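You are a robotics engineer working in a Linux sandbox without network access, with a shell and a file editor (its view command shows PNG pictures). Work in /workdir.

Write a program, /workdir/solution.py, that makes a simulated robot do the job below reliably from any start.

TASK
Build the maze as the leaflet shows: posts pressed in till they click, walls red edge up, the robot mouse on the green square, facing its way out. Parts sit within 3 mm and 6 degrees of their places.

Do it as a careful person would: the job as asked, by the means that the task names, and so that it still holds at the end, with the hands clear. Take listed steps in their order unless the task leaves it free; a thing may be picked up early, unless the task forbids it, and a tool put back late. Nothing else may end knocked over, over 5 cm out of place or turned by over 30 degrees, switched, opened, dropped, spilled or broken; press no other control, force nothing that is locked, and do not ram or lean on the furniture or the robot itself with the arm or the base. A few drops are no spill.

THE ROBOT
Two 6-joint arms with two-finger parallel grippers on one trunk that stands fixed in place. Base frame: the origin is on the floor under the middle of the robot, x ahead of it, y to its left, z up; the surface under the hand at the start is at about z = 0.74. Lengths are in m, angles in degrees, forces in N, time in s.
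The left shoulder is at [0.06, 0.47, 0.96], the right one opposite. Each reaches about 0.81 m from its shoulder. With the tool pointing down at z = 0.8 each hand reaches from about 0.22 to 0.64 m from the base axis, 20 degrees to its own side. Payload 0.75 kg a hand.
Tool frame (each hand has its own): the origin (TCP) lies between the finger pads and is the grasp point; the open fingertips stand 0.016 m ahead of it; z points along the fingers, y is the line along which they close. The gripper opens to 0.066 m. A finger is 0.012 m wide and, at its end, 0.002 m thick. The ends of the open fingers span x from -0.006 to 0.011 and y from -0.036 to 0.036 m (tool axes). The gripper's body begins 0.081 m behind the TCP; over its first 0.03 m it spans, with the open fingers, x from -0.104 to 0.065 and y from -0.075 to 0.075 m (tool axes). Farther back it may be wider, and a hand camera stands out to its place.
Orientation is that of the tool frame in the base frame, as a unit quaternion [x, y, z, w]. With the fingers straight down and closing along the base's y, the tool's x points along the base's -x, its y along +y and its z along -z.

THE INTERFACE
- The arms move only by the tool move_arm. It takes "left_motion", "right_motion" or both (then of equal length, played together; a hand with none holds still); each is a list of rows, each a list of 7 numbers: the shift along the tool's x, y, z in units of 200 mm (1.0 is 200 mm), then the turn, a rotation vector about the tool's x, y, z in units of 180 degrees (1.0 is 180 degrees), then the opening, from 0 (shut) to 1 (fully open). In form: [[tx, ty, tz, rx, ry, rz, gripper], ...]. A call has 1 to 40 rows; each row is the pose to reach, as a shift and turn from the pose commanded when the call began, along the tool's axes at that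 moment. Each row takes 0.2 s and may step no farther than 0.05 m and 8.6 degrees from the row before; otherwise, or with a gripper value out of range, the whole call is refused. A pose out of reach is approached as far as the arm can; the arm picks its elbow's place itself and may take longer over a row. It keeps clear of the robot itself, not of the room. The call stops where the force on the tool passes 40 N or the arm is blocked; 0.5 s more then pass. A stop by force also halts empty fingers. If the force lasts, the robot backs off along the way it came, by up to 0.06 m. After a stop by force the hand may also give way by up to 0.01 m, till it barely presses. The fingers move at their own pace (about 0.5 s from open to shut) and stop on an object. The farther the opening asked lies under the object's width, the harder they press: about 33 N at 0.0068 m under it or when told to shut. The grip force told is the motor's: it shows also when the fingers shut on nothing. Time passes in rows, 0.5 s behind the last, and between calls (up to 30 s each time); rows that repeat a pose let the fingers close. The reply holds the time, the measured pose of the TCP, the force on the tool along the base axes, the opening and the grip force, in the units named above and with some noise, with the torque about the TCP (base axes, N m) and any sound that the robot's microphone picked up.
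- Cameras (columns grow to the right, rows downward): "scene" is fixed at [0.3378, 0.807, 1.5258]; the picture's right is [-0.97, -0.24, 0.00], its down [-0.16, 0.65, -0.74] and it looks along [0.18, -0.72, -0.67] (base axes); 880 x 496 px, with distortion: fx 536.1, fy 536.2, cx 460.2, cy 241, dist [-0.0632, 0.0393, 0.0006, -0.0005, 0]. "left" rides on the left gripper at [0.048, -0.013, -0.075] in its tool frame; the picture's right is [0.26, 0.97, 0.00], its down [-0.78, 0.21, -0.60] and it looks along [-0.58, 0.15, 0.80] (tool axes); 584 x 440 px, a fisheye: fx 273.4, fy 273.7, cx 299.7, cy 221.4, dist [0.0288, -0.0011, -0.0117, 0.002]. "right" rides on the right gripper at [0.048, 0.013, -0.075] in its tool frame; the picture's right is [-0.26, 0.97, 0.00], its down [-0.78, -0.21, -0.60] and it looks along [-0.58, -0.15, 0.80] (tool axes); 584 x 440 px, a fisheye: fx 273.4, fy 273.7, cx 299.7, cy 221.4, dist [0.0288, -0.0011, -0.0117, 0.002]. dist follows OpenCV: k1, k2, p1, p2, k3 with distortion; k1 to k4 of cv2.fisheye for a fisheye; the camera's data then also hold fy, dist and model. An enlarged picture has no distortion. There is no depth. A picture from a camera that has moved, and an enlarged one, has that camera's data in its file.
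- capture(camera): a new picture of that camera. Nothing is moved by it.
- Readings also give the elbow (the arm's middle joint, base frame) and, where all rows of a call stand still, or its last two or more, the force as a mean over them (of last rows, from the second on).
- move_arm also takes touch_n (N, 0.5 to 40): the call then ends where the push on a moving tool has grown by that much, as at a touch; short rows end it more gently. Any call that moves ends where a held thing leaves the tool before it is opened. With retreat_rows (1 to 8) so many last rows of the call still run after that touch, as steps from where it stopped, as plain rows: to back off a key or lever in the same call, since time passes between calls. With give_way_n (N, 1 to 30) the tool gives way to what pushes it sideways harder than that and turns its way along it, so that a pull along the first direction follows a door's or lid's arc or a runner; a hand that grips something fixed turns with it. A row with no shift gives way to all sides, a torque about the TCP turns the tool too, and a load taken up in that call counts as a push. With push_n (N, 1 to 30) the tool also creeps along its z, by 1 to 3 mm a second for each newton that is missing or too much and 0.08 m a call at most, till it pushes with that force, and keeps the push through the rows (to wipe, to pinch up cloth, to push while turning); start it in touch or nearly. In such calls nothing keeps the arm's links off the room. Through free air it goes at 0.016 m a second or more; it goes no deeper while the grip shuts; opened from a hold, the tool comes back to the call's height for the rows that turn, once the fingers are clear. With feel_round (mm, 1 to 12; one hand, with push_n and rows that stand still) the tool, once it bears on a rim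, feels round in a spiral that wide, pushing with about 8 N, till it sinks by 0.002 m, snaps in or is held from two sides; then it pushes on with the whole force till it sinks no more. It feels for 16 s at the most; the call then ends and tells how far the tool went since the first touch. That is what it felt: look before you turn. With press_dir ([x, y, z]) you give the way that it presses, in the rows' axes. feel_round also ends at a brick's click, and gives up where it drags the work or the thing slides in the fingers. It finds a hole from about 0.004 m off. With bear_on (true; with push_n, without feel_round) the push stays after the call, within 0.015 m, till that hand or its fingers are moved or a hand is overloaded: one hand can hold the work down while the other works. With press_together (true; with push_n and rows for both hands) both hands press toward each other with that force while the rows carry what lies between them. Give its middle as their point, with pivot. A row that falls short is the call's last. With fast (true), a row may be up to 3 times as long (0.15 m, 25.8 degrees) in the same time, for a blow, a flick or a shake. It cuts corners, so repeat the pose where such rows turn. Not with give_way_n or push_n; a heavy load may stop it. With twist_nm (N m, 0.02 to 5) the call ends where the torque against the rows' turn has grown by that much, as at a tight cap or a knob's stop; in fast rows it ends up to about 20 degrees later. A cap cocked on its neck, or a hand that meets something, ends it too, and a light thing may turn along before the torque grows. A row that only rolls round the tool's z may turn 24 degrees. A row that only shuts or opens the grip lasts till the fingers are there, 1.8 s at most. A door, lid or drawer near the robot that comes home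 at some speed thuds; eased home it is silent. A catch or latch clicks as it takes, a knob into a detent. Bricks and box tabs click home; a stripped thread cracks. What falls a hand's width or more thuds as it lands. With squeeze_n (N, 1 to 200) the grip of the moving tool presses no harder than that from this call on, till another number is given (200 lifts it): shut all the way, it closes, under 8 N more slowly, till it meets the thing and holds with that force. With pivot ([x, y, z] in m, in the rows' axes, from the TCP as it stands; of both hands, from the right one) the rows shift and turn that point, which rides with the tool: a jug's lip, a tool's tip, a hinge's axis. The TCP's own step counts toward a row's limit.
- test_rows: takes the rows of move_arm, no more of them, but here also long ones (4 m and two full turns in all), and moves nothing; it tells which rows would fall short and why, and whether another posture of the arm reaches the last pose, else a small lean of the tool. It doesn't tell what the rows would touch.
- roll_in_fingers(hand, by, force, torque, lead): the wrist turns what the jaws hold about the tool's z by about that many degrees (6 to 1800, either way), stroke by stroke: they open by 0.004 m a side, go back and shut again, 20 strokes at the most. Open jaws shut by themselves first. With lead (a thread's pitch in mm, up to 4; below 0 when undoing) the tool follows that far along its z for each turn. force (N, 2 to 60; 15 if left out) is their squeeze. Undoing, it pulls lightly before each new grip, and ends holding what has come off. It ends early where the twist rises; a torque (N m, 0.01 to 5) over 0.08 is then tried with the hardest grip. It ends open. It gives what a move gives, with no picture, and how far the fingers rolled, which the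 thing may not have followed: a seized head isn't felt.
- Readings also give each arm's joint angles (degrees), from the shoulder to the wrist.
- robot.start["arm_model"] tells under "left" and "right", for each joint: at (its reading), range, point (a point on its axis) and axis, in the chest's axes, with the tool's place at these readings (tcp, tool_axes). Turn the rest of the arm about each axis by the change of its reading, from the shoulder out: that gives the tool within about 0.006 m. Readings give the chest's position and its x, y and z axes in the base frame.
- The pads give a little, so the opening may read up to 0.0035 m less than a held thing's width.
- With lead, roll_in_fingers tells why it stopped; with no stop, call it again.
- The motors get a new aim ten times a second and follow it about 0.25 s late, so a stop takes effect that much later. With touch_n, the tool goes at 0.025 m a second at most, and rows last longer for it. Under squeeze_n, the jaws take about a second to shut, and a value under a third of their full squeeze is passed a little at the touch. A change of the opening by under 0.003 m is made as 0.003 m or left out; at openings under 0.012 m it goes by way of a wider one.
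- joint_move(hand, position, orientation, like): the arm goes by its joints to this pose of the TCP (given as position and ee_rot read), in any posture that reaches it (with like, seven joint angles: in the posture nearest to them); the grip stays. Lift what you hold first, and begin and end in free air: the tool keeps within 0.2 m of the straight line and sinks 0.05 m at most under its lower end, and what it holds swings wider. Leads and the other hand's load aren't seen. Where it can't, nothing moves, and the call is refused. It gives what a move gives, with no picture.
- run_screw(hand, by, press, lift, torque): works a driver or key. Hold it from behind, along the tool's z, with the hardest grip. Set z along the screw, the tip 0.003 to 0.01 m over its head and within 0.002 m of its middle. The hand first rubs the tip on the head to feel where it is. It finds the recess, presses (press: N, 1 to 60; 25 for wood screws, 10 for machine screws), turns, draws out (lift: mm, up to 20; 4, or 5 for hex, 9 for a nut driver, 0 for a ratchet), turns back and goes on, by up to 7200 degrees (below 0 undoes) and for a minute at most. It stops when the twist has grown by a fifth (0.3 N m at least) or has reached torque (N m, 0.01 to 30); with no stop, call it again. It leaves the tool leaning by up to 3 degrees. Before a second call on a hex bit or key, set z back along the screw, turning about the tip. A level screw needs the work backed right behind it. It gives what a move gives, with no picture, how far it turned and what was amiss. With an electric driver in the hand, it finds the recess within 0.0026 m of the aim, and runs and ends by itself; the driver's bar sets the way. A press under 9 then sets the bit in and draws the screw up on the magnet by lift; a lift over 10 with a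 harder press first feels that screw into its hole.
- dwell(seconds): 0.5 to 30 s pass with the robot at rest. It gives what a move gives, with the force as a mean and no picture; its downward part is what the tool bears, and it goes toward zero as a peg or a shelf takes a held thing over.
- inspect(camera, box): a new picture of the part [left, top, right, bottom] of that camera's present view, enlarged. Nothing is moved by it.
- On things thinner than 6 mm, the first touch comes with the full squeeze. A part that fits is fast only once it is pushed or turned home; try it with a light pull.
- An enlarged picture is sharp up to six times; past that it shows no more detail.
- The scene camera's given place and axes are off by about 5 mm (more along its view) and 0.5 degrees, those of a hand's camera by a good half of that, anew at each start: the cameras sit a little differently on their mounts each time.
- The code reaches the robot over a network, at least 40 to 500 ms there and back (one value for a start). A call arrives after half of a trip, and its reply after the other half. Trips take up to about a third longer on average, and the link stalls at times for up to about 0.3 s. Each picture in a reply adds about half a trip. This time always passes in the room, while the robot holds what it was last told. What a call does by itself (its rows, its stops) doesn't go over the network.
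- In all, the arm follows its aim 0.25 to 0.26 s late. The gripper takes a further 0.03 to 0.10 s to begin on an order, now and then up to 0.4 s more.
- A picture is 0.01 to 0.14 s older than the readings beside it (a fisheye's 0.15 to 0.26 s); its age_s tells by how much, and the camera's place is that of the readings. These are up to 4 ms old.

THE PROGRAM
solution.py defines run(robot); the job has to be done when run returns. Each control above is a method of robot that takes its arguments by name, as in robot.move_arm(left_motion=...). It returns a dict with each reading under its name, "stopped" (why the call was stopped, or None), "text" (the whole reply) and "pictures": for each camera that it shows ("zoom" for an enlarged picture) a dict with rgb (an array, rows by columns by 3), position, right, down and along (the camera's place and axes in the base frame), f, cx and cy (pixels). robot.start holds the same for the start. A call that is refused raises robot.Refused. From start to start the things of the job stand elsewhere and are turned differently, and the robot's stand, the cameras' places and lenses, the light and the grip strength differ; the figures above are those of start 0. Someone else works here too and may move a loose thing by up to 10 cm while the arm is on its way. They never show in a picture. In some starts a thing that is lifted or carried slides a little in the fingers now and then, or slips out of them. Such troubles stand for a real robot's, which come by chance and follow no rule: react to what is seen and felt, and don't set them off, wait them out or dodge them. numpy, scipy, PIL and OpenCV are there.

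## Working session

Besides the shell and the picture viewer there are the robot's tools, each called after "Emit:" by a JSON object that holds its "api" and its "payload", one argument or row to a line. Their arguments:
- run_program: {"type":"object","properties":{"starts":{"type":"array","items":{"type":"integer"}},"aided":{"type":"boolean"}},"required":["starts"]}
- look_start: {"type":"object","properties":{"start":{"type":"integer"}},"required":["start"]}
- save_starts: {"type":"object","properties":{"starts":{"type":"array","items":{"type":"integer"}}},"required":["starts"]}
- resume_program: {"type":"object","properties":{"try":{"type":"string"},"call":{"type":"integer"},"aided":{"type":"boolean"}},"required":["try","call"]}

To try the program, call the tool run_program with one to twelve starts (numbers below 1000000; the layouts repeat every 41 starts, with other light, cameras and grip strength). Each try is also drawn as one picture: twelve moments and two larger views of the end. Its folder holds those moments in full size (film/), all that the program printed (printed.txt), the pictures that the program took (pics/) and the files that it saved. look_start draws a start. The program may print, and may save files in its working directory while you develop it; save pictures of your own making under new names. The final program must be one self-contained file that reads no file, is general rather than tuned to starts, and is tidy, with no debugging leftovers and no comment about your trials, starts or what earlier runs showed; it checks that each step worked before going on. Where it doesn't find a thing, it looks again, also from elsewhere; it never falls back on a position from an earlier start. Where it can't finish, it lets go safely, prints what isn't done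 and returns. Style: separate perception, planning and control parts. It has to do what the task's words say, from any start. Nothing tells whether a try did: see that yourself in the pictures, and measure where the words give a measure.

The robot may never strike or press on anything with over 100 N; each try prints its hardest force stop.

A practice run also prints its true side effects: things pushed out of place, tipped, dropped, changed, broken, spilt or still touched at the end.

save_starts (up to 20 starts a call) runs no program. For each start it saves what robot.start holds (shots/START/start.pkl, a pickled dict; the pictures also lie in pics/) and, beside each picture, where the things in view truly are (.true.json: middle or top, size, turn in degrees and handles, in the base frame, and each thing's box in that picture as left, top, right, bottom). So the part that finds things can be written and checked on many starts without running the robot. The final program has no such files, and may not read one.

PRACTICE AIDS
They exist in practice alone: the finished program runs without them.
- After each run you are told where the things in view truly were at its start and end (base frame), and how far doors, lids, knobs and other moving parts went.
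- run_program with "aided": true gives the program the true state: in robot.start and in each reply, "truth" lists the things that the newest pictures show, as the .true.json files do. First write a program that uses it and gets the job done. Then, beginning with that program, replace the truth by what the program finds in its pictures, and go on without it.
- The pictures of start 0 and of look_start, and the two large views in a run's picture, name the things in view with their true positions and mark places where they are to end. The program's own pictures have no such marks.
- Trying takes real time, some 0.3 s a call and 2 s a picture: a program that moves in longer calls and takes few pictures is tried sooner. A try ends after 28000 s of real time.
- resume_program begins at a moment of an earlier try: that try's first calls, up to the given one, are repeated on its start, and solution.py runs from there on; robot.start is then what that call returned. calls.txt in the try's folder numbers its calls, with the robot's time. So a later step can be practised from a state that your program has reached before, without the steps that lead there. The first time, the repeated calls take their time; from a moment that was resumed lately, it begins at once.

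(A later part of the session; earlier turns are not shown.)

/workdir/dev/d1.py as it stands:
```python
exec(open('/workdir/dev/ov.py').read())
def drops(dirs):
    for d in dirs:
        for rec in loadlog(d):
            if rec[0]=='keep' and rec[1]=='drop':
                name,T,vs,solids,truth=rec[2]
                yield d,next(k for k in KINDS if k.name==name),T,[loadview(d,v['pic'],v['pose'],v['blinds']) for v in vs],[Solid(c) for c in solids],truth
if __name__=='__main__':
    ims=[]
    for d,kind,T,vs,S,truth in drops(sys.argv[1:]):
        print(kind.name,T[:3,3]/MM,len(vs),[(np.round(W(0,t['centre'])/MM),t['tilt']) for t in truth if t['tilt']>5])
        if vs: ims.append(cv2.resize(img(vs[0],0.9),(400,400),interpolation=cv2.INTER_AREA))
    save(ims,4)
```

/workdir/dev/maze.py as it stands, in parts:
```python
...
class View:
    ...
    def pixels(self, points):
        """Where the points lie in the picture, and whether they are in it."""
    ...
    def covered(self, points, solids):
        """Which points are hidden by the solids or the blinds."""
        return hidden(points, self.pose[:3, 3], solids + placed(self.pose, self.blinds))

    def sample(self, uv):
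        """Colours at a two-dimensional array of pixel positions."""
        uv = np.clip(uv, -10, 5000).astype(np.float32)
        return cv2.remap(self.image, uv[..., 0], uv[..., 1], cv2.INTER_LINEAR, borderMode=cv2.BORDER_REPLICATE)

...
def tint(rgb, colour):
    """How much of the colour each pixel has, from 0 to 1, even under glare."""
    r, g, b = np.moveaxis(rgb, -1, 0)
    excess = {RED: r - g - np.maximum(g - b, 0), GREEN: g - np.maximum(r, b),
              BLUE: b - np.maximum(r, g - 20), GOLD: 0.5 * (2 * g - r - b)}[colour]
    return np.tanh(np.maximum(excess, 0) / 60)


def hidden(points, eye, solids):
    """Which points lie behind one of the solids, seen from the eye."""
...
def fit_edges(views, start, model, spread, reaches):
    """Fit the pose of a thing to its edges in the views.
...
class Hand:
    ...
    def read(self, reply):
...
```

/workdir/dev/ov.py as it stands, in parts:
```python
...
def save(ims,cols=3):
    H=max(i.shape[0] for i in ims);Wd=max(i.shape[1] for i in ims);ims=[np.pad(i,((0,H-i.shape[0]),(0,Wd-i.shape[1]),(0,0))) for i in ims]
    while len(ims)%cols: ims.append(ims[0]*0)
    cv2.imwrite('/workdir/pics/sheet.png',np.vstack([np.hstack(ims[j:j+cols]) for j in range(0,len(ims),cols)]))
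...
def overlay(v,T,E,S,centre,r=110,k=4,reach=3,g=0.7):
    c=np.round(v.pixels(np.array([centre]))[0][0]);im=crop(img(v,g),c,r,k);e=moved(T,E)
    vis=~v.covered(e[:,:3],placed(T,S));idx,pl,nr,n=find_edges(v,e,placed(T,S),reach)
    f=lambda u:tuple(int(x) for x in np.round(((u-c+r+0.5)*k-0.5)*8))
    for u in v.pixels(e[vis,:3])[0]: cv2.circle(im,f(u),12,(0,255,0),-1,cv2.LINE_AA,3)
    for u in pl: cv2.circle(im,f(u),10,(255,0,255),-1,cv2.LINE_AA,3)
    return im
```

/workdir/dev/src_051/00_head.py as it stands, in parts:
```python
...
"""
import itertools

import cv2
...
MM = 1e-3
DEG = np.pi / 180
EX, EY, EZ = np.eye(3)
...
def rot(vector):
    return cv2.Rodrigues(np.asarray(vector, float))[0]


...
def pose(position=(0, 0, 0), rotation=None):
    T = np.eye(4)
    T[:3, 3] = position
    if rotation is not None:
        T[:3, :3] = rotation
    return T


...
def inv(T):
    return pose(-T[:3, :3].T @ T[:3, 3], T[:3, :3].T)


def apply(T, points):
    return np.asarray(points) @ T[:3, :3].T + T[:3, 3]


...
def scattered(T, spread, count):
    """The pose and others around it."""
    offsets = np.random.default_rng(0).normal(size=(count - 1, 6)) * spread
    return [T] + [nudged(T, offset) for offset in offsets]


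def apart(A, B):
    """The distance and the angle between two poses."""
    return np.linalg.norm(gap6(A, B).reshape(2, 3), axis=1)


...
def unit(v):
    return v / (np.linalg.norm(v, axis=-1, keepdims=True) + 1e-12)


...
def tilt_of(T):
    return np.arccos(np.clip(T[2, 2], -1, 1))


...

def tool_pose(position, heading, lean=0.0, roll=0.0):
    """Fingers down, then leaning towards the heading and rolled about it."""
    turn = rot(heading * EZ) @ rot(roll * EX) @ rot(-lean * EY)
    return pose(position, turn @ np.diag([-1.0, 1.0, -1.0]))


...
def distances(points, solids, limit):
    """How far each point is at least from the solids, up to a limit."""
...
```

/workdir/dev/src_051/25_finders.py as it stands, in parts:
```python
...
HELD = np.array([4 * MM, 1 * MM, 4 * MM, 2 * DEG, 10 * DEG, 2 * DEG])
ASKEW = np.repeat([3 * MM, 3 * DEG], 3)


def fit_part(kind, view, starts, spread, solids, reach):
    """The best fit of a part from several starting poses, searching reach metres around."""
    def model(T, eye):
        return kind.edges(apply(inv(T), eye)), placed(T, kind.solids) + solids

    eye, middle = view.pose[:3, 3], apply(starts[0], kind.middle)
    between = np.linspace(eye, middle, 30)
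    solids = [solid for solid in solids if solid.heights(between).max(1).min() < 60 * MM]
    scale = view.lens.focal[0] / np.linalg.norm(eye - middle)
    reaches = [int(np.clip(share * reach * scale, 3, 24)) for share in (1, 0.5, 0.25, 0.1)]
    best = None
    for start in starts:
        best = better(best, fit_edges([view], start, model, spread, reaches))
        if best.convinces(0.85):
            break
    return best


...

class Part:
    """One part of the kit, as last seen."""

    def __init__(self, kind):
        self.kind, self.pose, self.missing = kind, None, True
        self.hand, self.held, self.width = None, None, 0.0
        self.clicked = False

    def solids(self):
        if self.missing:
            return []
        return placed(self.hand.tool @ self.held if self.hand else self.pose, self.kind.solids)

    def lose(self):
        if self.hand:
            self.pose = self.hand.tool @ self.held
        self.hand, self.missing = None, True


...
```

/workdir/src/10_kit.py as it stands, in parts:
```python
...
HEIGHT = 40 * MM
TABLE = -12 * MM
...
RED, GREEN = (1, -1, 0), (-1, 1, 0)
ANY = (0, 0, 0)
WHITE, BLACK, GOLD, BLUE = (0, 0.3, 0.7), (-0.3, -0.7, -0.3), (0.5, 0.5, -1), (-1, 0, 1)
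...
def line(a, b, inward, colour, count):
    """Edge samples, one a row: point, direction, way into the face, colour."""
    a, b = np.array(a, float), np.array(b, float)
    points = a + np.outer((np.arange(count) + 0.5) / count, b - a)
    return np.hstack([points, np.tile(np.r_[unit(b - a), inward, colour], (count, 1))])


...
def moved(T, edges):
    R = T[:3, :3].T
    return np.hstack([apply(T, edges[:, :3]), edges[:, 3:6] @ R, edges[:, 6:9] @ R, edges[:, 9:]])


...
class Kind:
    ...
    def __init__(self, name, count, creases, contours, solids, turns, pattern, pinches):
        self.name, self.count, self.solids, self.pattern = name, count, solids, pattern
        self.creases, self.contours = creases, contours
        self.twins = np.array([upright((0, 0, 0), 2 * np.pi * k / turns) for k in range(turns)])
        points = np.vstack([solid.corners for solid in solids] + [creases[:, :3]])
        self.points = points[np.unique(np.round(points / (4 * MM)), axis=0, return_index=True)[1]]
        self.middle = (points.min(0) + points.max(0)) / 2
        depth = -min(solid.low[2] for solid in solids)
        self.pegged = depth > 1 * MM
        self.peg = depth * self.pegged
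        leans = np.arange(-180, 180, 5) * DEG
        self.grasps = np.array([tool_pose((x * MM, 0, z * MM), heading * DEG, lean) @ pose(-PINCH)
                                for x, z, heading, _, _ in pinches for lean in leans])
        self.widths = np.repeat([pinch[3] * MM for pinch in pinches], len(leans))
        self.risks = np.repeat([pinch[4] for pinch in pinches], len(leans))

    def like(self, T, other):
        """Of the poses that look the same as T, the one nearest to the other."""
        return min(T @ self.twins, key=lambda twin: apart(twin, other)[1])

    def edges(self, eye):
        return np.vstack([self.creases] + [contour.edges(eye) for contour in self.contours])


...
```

View /workdir/pics/sheet.png

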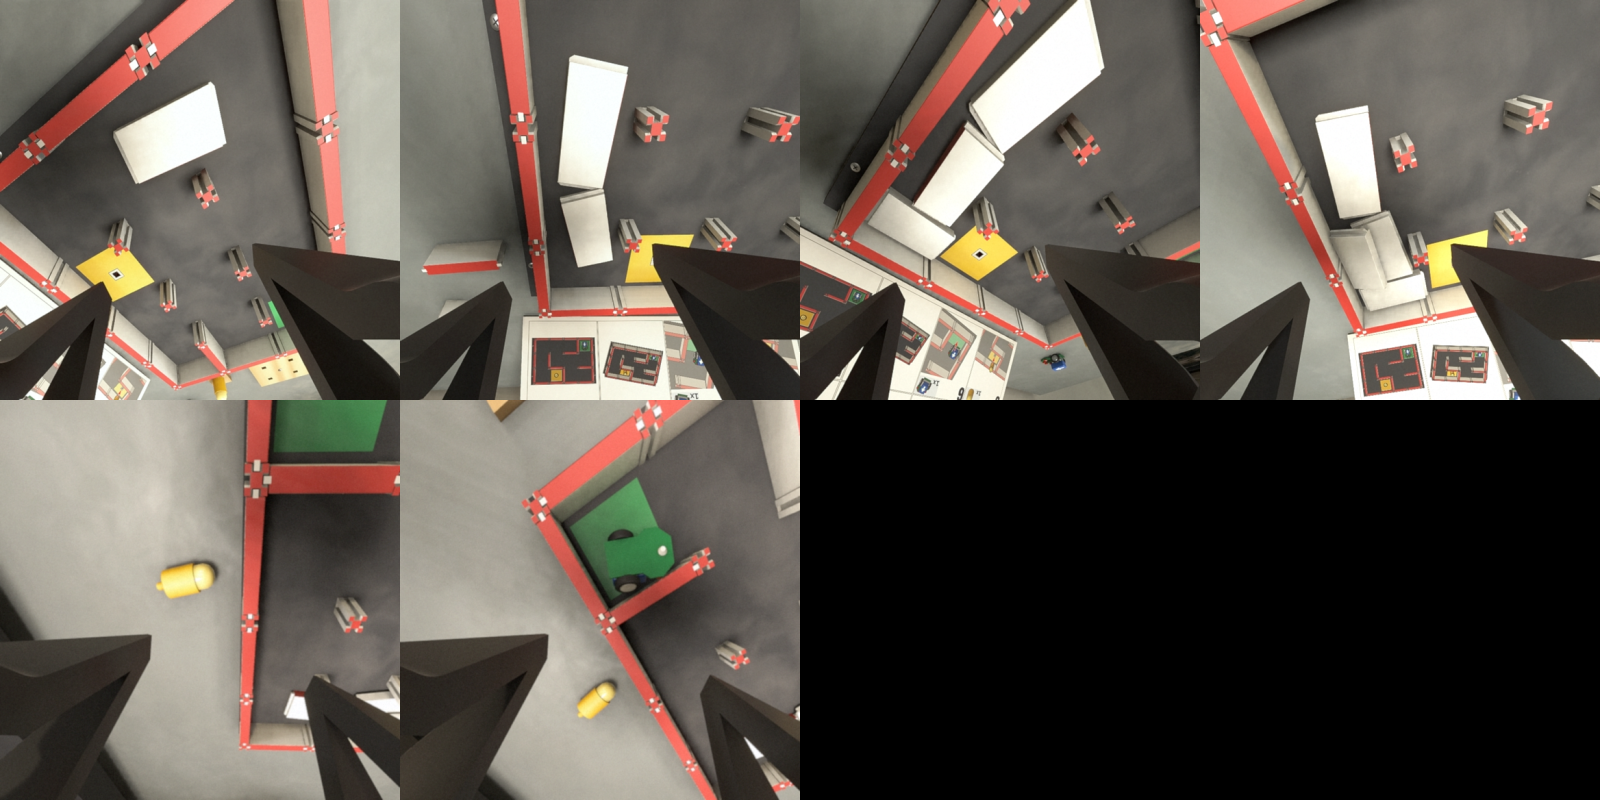

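```bash
cd /workdir; python3 - <<'E'
def sub(f,a,b):
    s=open(f).read();assert s.count(a)==1,(f,a,s.count(a));open(f,'w').write(s.replace(a,b))
sub('src/00_head.py',"import itertools\n","import functools\nimport itertools\n")
sub('src/00_head.py','''def tool_pose(''','''def facing(direction):
    """Axes whose z points along the direction."""
    side = unit(np.cross([0.8, 0.6, 0.01], direction))
    return np.array([side, np.cross(unit(direction), side), unit(direction)]).T


def turned_about(T, point, vector):
    return pose(point, rot(vector)) @ pose(-point) @ T


def tool_pose(''')
sub('src/10_kit.py','''        return np.vstack([self.creases] + [contour.edges(eye) for contour in self.contours])
''','''        """The edges as seen from the eye; a red top has no colour from below."""
        edges = np.vstack([self.creases] + [contour.edges(eye) for contour in self.contours])
        if eye[2] < HEIGHT + 0.15 * np.linalg.norm(eye):
            edges[(edges[:, 9:] == RED).all(1), 9:] = ANY
        return edges
''')
sub('src/25_finders.py','''def fit_part(kind, view, starts, spread, solids, reach):
    """The best fit of a part from several starting poses, searching reach metres around."""''','''TUMBLED = np.repeat([6 * MM, 10 * DEG], 3)


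def fit_part(kind, view, starts, spread, solids, reach, others=()):
    """The best fit of a part from several starting poses, searching reach metres around."""''')
sub('src/25_finders.py',"""ASKEW = np.repeat([3 * MM, 3 * DEG], 3)


TUMBLED""","""ASKEW = np.repeat([3 * MM, 3 * DEG], 3)
TUMBLED""")
sub('src/25_finders.py',"fit_edges([view], start, model, spread, reaches)","fit_edges([view, *others], start, model, spread, reaches)")
sub('src/25_finders.py','''class Part:
''','''class Outlines:
    """A kind's edges as they look from every side, for finding a part that lies anyhow.

    They are matched against small maps of the picture, one for each direction of an edge.
    """

    CELL, SIZE, MARGIN, WAYS, SAMPLES = 2 * MM, 96, 24, 8, 48
    FULL, UNKNOWN = 5, 2

    def __init__(self, kind):
        self.kind, turns, cells, weights = kind, [], [], []
        sector = 2 * np.pi / len(kind.twins)
        for up in np.arange(-84, 90, 12) * DEG:
            for around in np.linspace(0, sector, 1 + int(sector * np.cos(up) / (12 * DEG)), endpoint=False):
                axes = facing(-np.r_[np.cos(up) * np.cos(around), np.cos(up) * np.sin(around), np.sin(up)])
                places, angles, length = self._sketch(axes)
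                for spin in np.arange(0, 360, 10) * DEG:
                    x, y = (np.round(places @ rot(spin * EZ)[:2, :2].T / self.CELL).astype(int) + self.MARGIN).T
                    way = np.round((angles + spin) / np.pi * self.WAYS).astype(int) % self.WAYS
                    turns.append(rot(spin * EZ) @ axes.T)
                    cells.append((way * self.SIZE + y) * self.SIZE + x)
                    weights.append(length ** 0.3)
        self.turns, self.cells, self.weights = np.array(turns), np.array(cells), np.array(weights)

    def _sketch(self, axes, distance=0.26):
        """Evenly spread samples of the edges seen along the axes' z, and how long those edges are."""
        eye = self.kind.middle - distance * axes[:, 2]
        edges = self.kind.edges(eye)
        edges = moved(inv(pose(eye, axes)), edges[~hidden(edges[:, :3], eye, self.kind.solids)])
        edges = edges[np.abs(edges[:, 5]) < 0.93]
        places, angles = distance * edges[:, :2] / edges[:, 2:3], np.arctan2(edges[:, 4], edges[:, 3])
        keys = np.round(np.c_[places / (4 * MM), angles % np.pi / (45 * DEG)])
        index = np.sort(np.unique(keys, axis=0, return_index=True)[1])
        chosen = index[np.linspace(0, len(index) - 1, self.SAMPLES).astype(int)]
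        return places[chosen], angles[chosen], len(index)

    def _maps(self, view, tile, solids):
        """How well the picture, laid on the tile, shows an edge of each direction near each cell."""
        offsets = (np.arange(3 * self.SIZE) - 1 - 1.5 * self.SIZE) * self.CELL / 3
        points = apply(tile, np.stack(np.meshgrid(offsets, offsets, [0.0]), -1).reshape(-1, 3))
        uv, inside = view.pixels(points)
        image = cv2.GaussianBlur(view.sample(uv.reshape(len(offsets), -1, 2)), (0, 0), 0.7)
        gx, gy = (cv2.Sobel(image, -1, *order, scale=0.25) for order in ((1, 0), (0, 1)))
        behind = points.reshape(len(offsets), -1, 3)[1::3, 1::3].reshape(-1, 3)
        behind = behind + 0.4 * (behind - view.pose[:3, 3])
        known = view.covered(behind, solids).reshape(self.SIZE, -1) | ~inside.reshape(len(offsets), -1)[1::3, 1::3]
        known = cv2.dilate(known.astype(np.uint8), np.ones((3, 3)))
        fresh = cv2.resize(1 - known, image.shape[:2], interpolation=cv2.INTER_NEAREST)
        strength, maps = np.sqrt((gx ** 2 + gy ** 2).sum(2)) + 1e-3, []
        for angle in np.arange(self.WAYS) * np.pi / self.WAYS:
            across = np.linalg.norm(gy * np.cos(angle) - gx * np.sin(angle), axis=2)
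            answer = fresh * np.tanh(np.maximum(across - 4, 0) / 20) * (across / strength) ** 8
            answer = np.round(self.FULL * cv2.dilate(answer, np.ones((7, 7)))[1::3, 1::3])
            maps.append(np.maximum(answer, self.UNKNOWN * known))
        return np.array(maps, np.uint8)

    def matches(self, view, point, solids):
        """The best poses of a part near the point, with their scores."""
        tile = pose(point, facing(point - view.pose[:3, 3]))
        maps, span = self._maps(view, tile, solids), self.SIZE - 2 * self.MARGIN
        if (maps > self.UNKNOWN).any(0).sum() < 150:
            return []
        windows = np.lib.stride_tricks.sliding_window_view(np.append(maps, maps[0]), span * self.SIZE)
        sums = np.array([windows[cells].sum(0, np.uint8).reshape(span, -1)[:, :span] for cells in self.cells])
        sums = sums.reshape(len(sums), -1)
        scores = (sums.max(1) / self.SAMPLES - self.UNKNOWN) * self.weights
        result = []
        for n in scores.argsort()[::-1][:60]:
            y, x = (np.array(divmod(sums[n].argmax(), span)) - span / 2) * self.CELL
            result.append((scores[n], tile @ pose((x, y, 0), self.turns[n]) @ pose(-self.kind.middle)))
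        return result


outlines = functools.lru_cache(maxsize=None)(Outlines)


def floor_under(points, solids):
    """The height of the table, the racks or the maze floor at the points."""
    return np.where(distances(points * [1, 1, 0] - 3 * MM * EZ, solids, 1 * MM) < 0, 0.0, TABLE)


def grounded(kind, T, eye, solids):
    """The pose moved along the line of sight until the part touches the floor."""
    points, ray = apply(T, kind.points), apply(T, kind.middle) - eye
    floor = floor_under(points.mean(0, keepdims=True), solids)[0]
    return pose(ray * (floor - points[:, 2].min()) / ray[2]) @ T


def settled(kind, T, eye, solids):
    """The pose, with a side that is nearly level and nearly on the floor made quite so."""
    T = max(T @ kind.twins, key=lambda twin: np.abs(twin[2, :3]).max())
    normal = T[:3, np.abs(T[2, :3]).argmax()]
    lean = np.cross(normal * np.sign(normal[2]), EZ)
    if np.linalg.norm(lean) < 6 * DEG:
        T = turned_about(T, apply(T, kind.middle), lean)
    return min(grounded(kind, T, eye, solids), T, key=lambda other: apart(other, T)[0] or 7 * MM)


def colour_evidence(kind, view, T, solids):
    """Above zero where the view shows the part's colour as it should, below where it does not."""
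    colour, points = kind.pattern[0]
    rise = unit(apply(inv(T), view.pose[:3, 3]) - points.mean(0))[2]
    points = apply(T, points)
    uv, inside = view.pixels(points)
    inside &= ~view.covered(points, solids)
    if rise < kind.glimpse or inside.mean() < 0.3:
        return 0.0
    return tint(view.sample(uv[None, inside]), colour).mean() - 0.2


def fallen_parts(kind, view, centre, solids):
    """Fits of what may be a part that lies anyhow around the centre, best first."""
    eye, standing = view.pose[:3, 3], [solid for solid in solids if solid.high[2] > 1 * MM]
    tiles = np.array([(x, y, 5) for x in range(-160, 161, 80) for y in range(-160, 161, 80)]) * MM + centre * [1, 1, 0]
    tiles = tiles[view.pixels(tiles)[1] & (np.linalg.norm(tiles - eye, axis=1) < 1.7 * eye[2])]
    matches = [match for tile in tiles for match in outlines(kind).matches(view, tile, standing)]
    starts = []
    for score, T in sorted(matches, key=lambda match: -match[0]):
        T = grounded(kind, T, eye, solids)
        near = [other for other in starts if np.linalg.norm(apply(other, kind.middle) - apply(T, kind.middle)) < 15 * MM]
        if len(starts) < 40 and len(near) < 14 and all(apart(kind.like(T, other), other)[1] > 20 * DEG for other in near):
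            starts.append(T)
    fits = [fit_part(kind, view, [T], TUMBLED, solids, 7 * MM) for T in starts]
    fits = [fit_part(kind, view, scattered(fit.pose, 0.4 * TUMBLED, 8), TUMBLED, solids, 4 * MM)
            for fit in sorted(fits, key=lambda fit: -fit.agree * fit.share)[:10]]
    return sorted(fits, key=lambda fit: -fit.agree * fit.share)


class Part:
''')
sub('src/10_kit.py',"""        self.creases, self.contours = creases, contours
""","""        self.creases, self.contours = creases, contours
        self.glimpse = {RED: 0.2, BLUE: -0.1, GOLD: -1}[pattern[0][0]]
""")
E
python3 dev/build.py dev; cat > dev/d2.py <<'E'
exec(open('/workdir/dev/d1.py').read().split("if __name__")[0])
import time
ims=[]
for d,kind,T,vs,S,truth in drops(sys.argv[1:]):
  for v in vs[:1]:
    t0=time.time();fits=fallen_parts(kind,v,T[:3,3],S);line='';done=[]
    for f in fits:
        m=apply(f.pose,kind.middle)
        if any(np.linalg.norm(m-o)<0.015 for o in done): continue
        done.append(m);P=settled(kind,f.pose,v.pose[:3,3],S)
        t=min(truth,key=lambda t:np.linalg.norm(W(0,t['centre'])-m)) if truth else None
        e=(W(0,t['centre'])-apply(P,kind.middle))/MM if t else np.full(3,99)
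        line+=f" | {f.agree}/{f.seen} c{colour_evidence(kind,v,f.pose,S):.2f} "+(f"e{np.round(e)} tilt {tilt_of(P)/DEG:.0f}/{t['tilt']}" if np.linalg.norm(e)<20 else 'FALSE')
    print(kind.name,f'{time.time()-t0:.0f}s',line[:230],flush=True)
    if fits: f=fits[0];ims.append(overlay(v,f.pose,kind.edges(apply(inv(f.pose),v.pose[:3,3])),kind.solids,apply(f.pose,kind.middle),r=130,k=1,g=0.9))
save(ims,6)
E
python3 dev/d2.py runs/055_start14 runs/056_start16
```

```text
post 4s  | 137/156 c0.00 e[-1. -0.  1.] tilt 113/90 | 128/189 c0.00 e[ 4. 10. -8.] tilt 106/90
post 4s  | 164/203 c0.00 e[ 0.  0. -0.] tilt 90/90 | 145/176 c0.00 e[-3.  2.  2.] tilt 68/90
post 3s  | 183/205 c0.00 e[ 0.  1. -0.] tilt 90/90 | 164/189 c0.00 e[  4.  -5. -14.] tilt 96/90
post 3s  | 178/202 c0.29 e[ 0.  0. -0.] tilt 90/90 | 172/194 c0.07 e[ 0.  1. -0.] tilt 90/90 | 147/196 c0.00 e[-1.  0. -0.] tilt 90/90
post 4s  | 165/203 c0.00 e[ 0.  1. -0.] tilt 90/90 | 140/153 c0.00 e[-0. -0. -2.] tilt 87/90 | 142/167 c0.00 e[ 4.  1. -7.] tilt 106/90
post 4s  | 171/192 c0.00 e[ 3. -0. -8.] tilt 90/90 | 153/196 c0.35 e[ 0.  0. -0.] tilt 90/90
wall 4s  | 56/88 c0.00 FALSE | 56/93 c0.00 FALSE | 40/56 c0.00 FALSE | 41/78 c0.00 FALSE | 38/71 c0.00 FALSE | 29/42 c0.00 FALSE
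wall 4s  | 86/90 c0.00 FALSE | 75/95 c0.60 FALSE | 61/93 c0.00 FALSE | 53/72 c0.00 FALSE | 45/56 c0.00 FALSE | 57/90 c0.00 FALSE | 39/72 c0.00 FALSE | 38/72 c0.00 FALSE
wall 3s  | 82/90 c0.00 FALSE | 73/102 c0.00 FALSE | 66/91 c0.00 FALSE | 56/72 c0.00 FALSE | 62/102 c0.00 FALSE
beacon 4s  | 123/142 c0.44 FALSE | 113/187 c-0.17 FALSE | 110/195 c-0.16 FALSE | 108/196 c-0.16 FALSE | 90/178 c-0.16 FALSE
mouse 5s  | 50/116 c0.00 FALSE | 49/175 c-0.20 FALSE | 39/116 c0.00 FALSE | 44/166 c0.00 FALSE | 48/198 c-0.20 FALSE | 36/128 c0.00 FALSE | 36/138 c0.00 FALSE | 33/174 c0.00 FALSE
wall 5s  | 60/79 c0.00 e[ 4. -3.  4.] tilt 106/90 | 61/100 c0.00 FALSE | 44/77 c0.00 FALSE | 39/67 c0.00 FALSE
wall 4s  | 80/80 c0.00 e[ 0.  1. -0.] tilt 90/90 | 67/72 c0.00 e[-1. -0.  2.] tilt 90/90
wall 4s  | 80/88 c0.00 e[ 1.  4. -8.] tilt 90/90 | 69/75 c0.00 e[ 2.  1. -0.] tilt 90/90 | 58/58 c0.00 e[ 0. -0. -0.] tilt 90/90
wall 4s  | 95/100 c0.00 e[-0.  0. -0.] tilt 90/90 | 73/100 c0.00 FALSE
beacon 5s  | 188/204 c0.44 e[ 1.  1. -0.] tilt 90/90 | 82/138 c-0.19 FALSE
mouse 5s  | 90/140 c0.00 e[0. 1. 2.] tilt 156/158 | 74/124 c0.00 FALSE
```

View /workdir/pics/sheet.png

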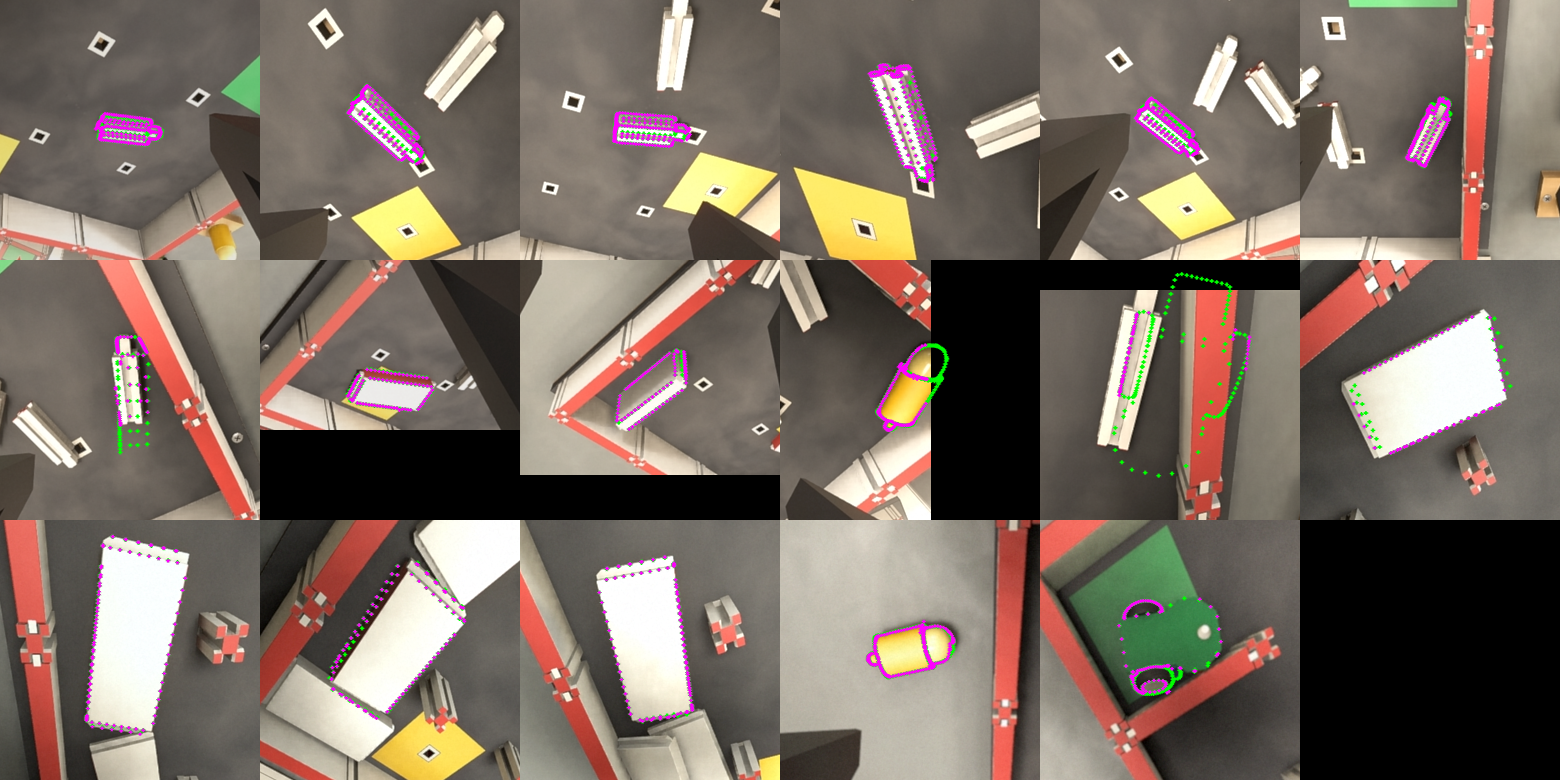

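```bash
cd /workdir; ls; wc -l src/*; ls runs | tail -8; cat dev/build.py
```

```text
dev
pics
runs
shots
solution.py
src
start0
  191 src/00_head.py
  225 src/10_kit.py
  220 src/20_vision.py
  250 src/25_finders.py
  141 src/30_arm.py
  301 src/40_plan.py
  283 src/50_control.py
  479 src/60_job.py
 2090 total
053_start3
053_start5
054_start1
054_start14
054_start16
054_start5
055_start14
056_start16
import sys,glob,re
# build.py final | dev | testfile
src=''.join(open(f).read() for f in sorted(glob.glob('/workdir/src/[0-9]*.py')))
mode=sys.argv[1]
open('/workdir/dev/maze.py','w').write(src+'\n'+open('/workdir/dev/hooks.py').read())
if mode=='final':
    src=''.join(l for l in src.splitlines(True) if not l.rstrip().endswith('# dbg'))
else:
    src+='\n'+open('/workdir/dev/hooks.py').read()
    if mode!='dev': src+='\n'+open(mode).read()
    src+='\n_run=run\ndef run(robot):\n    _run(Log(robot))\n'
open('/workdir/solution.py','w').write(src)
```

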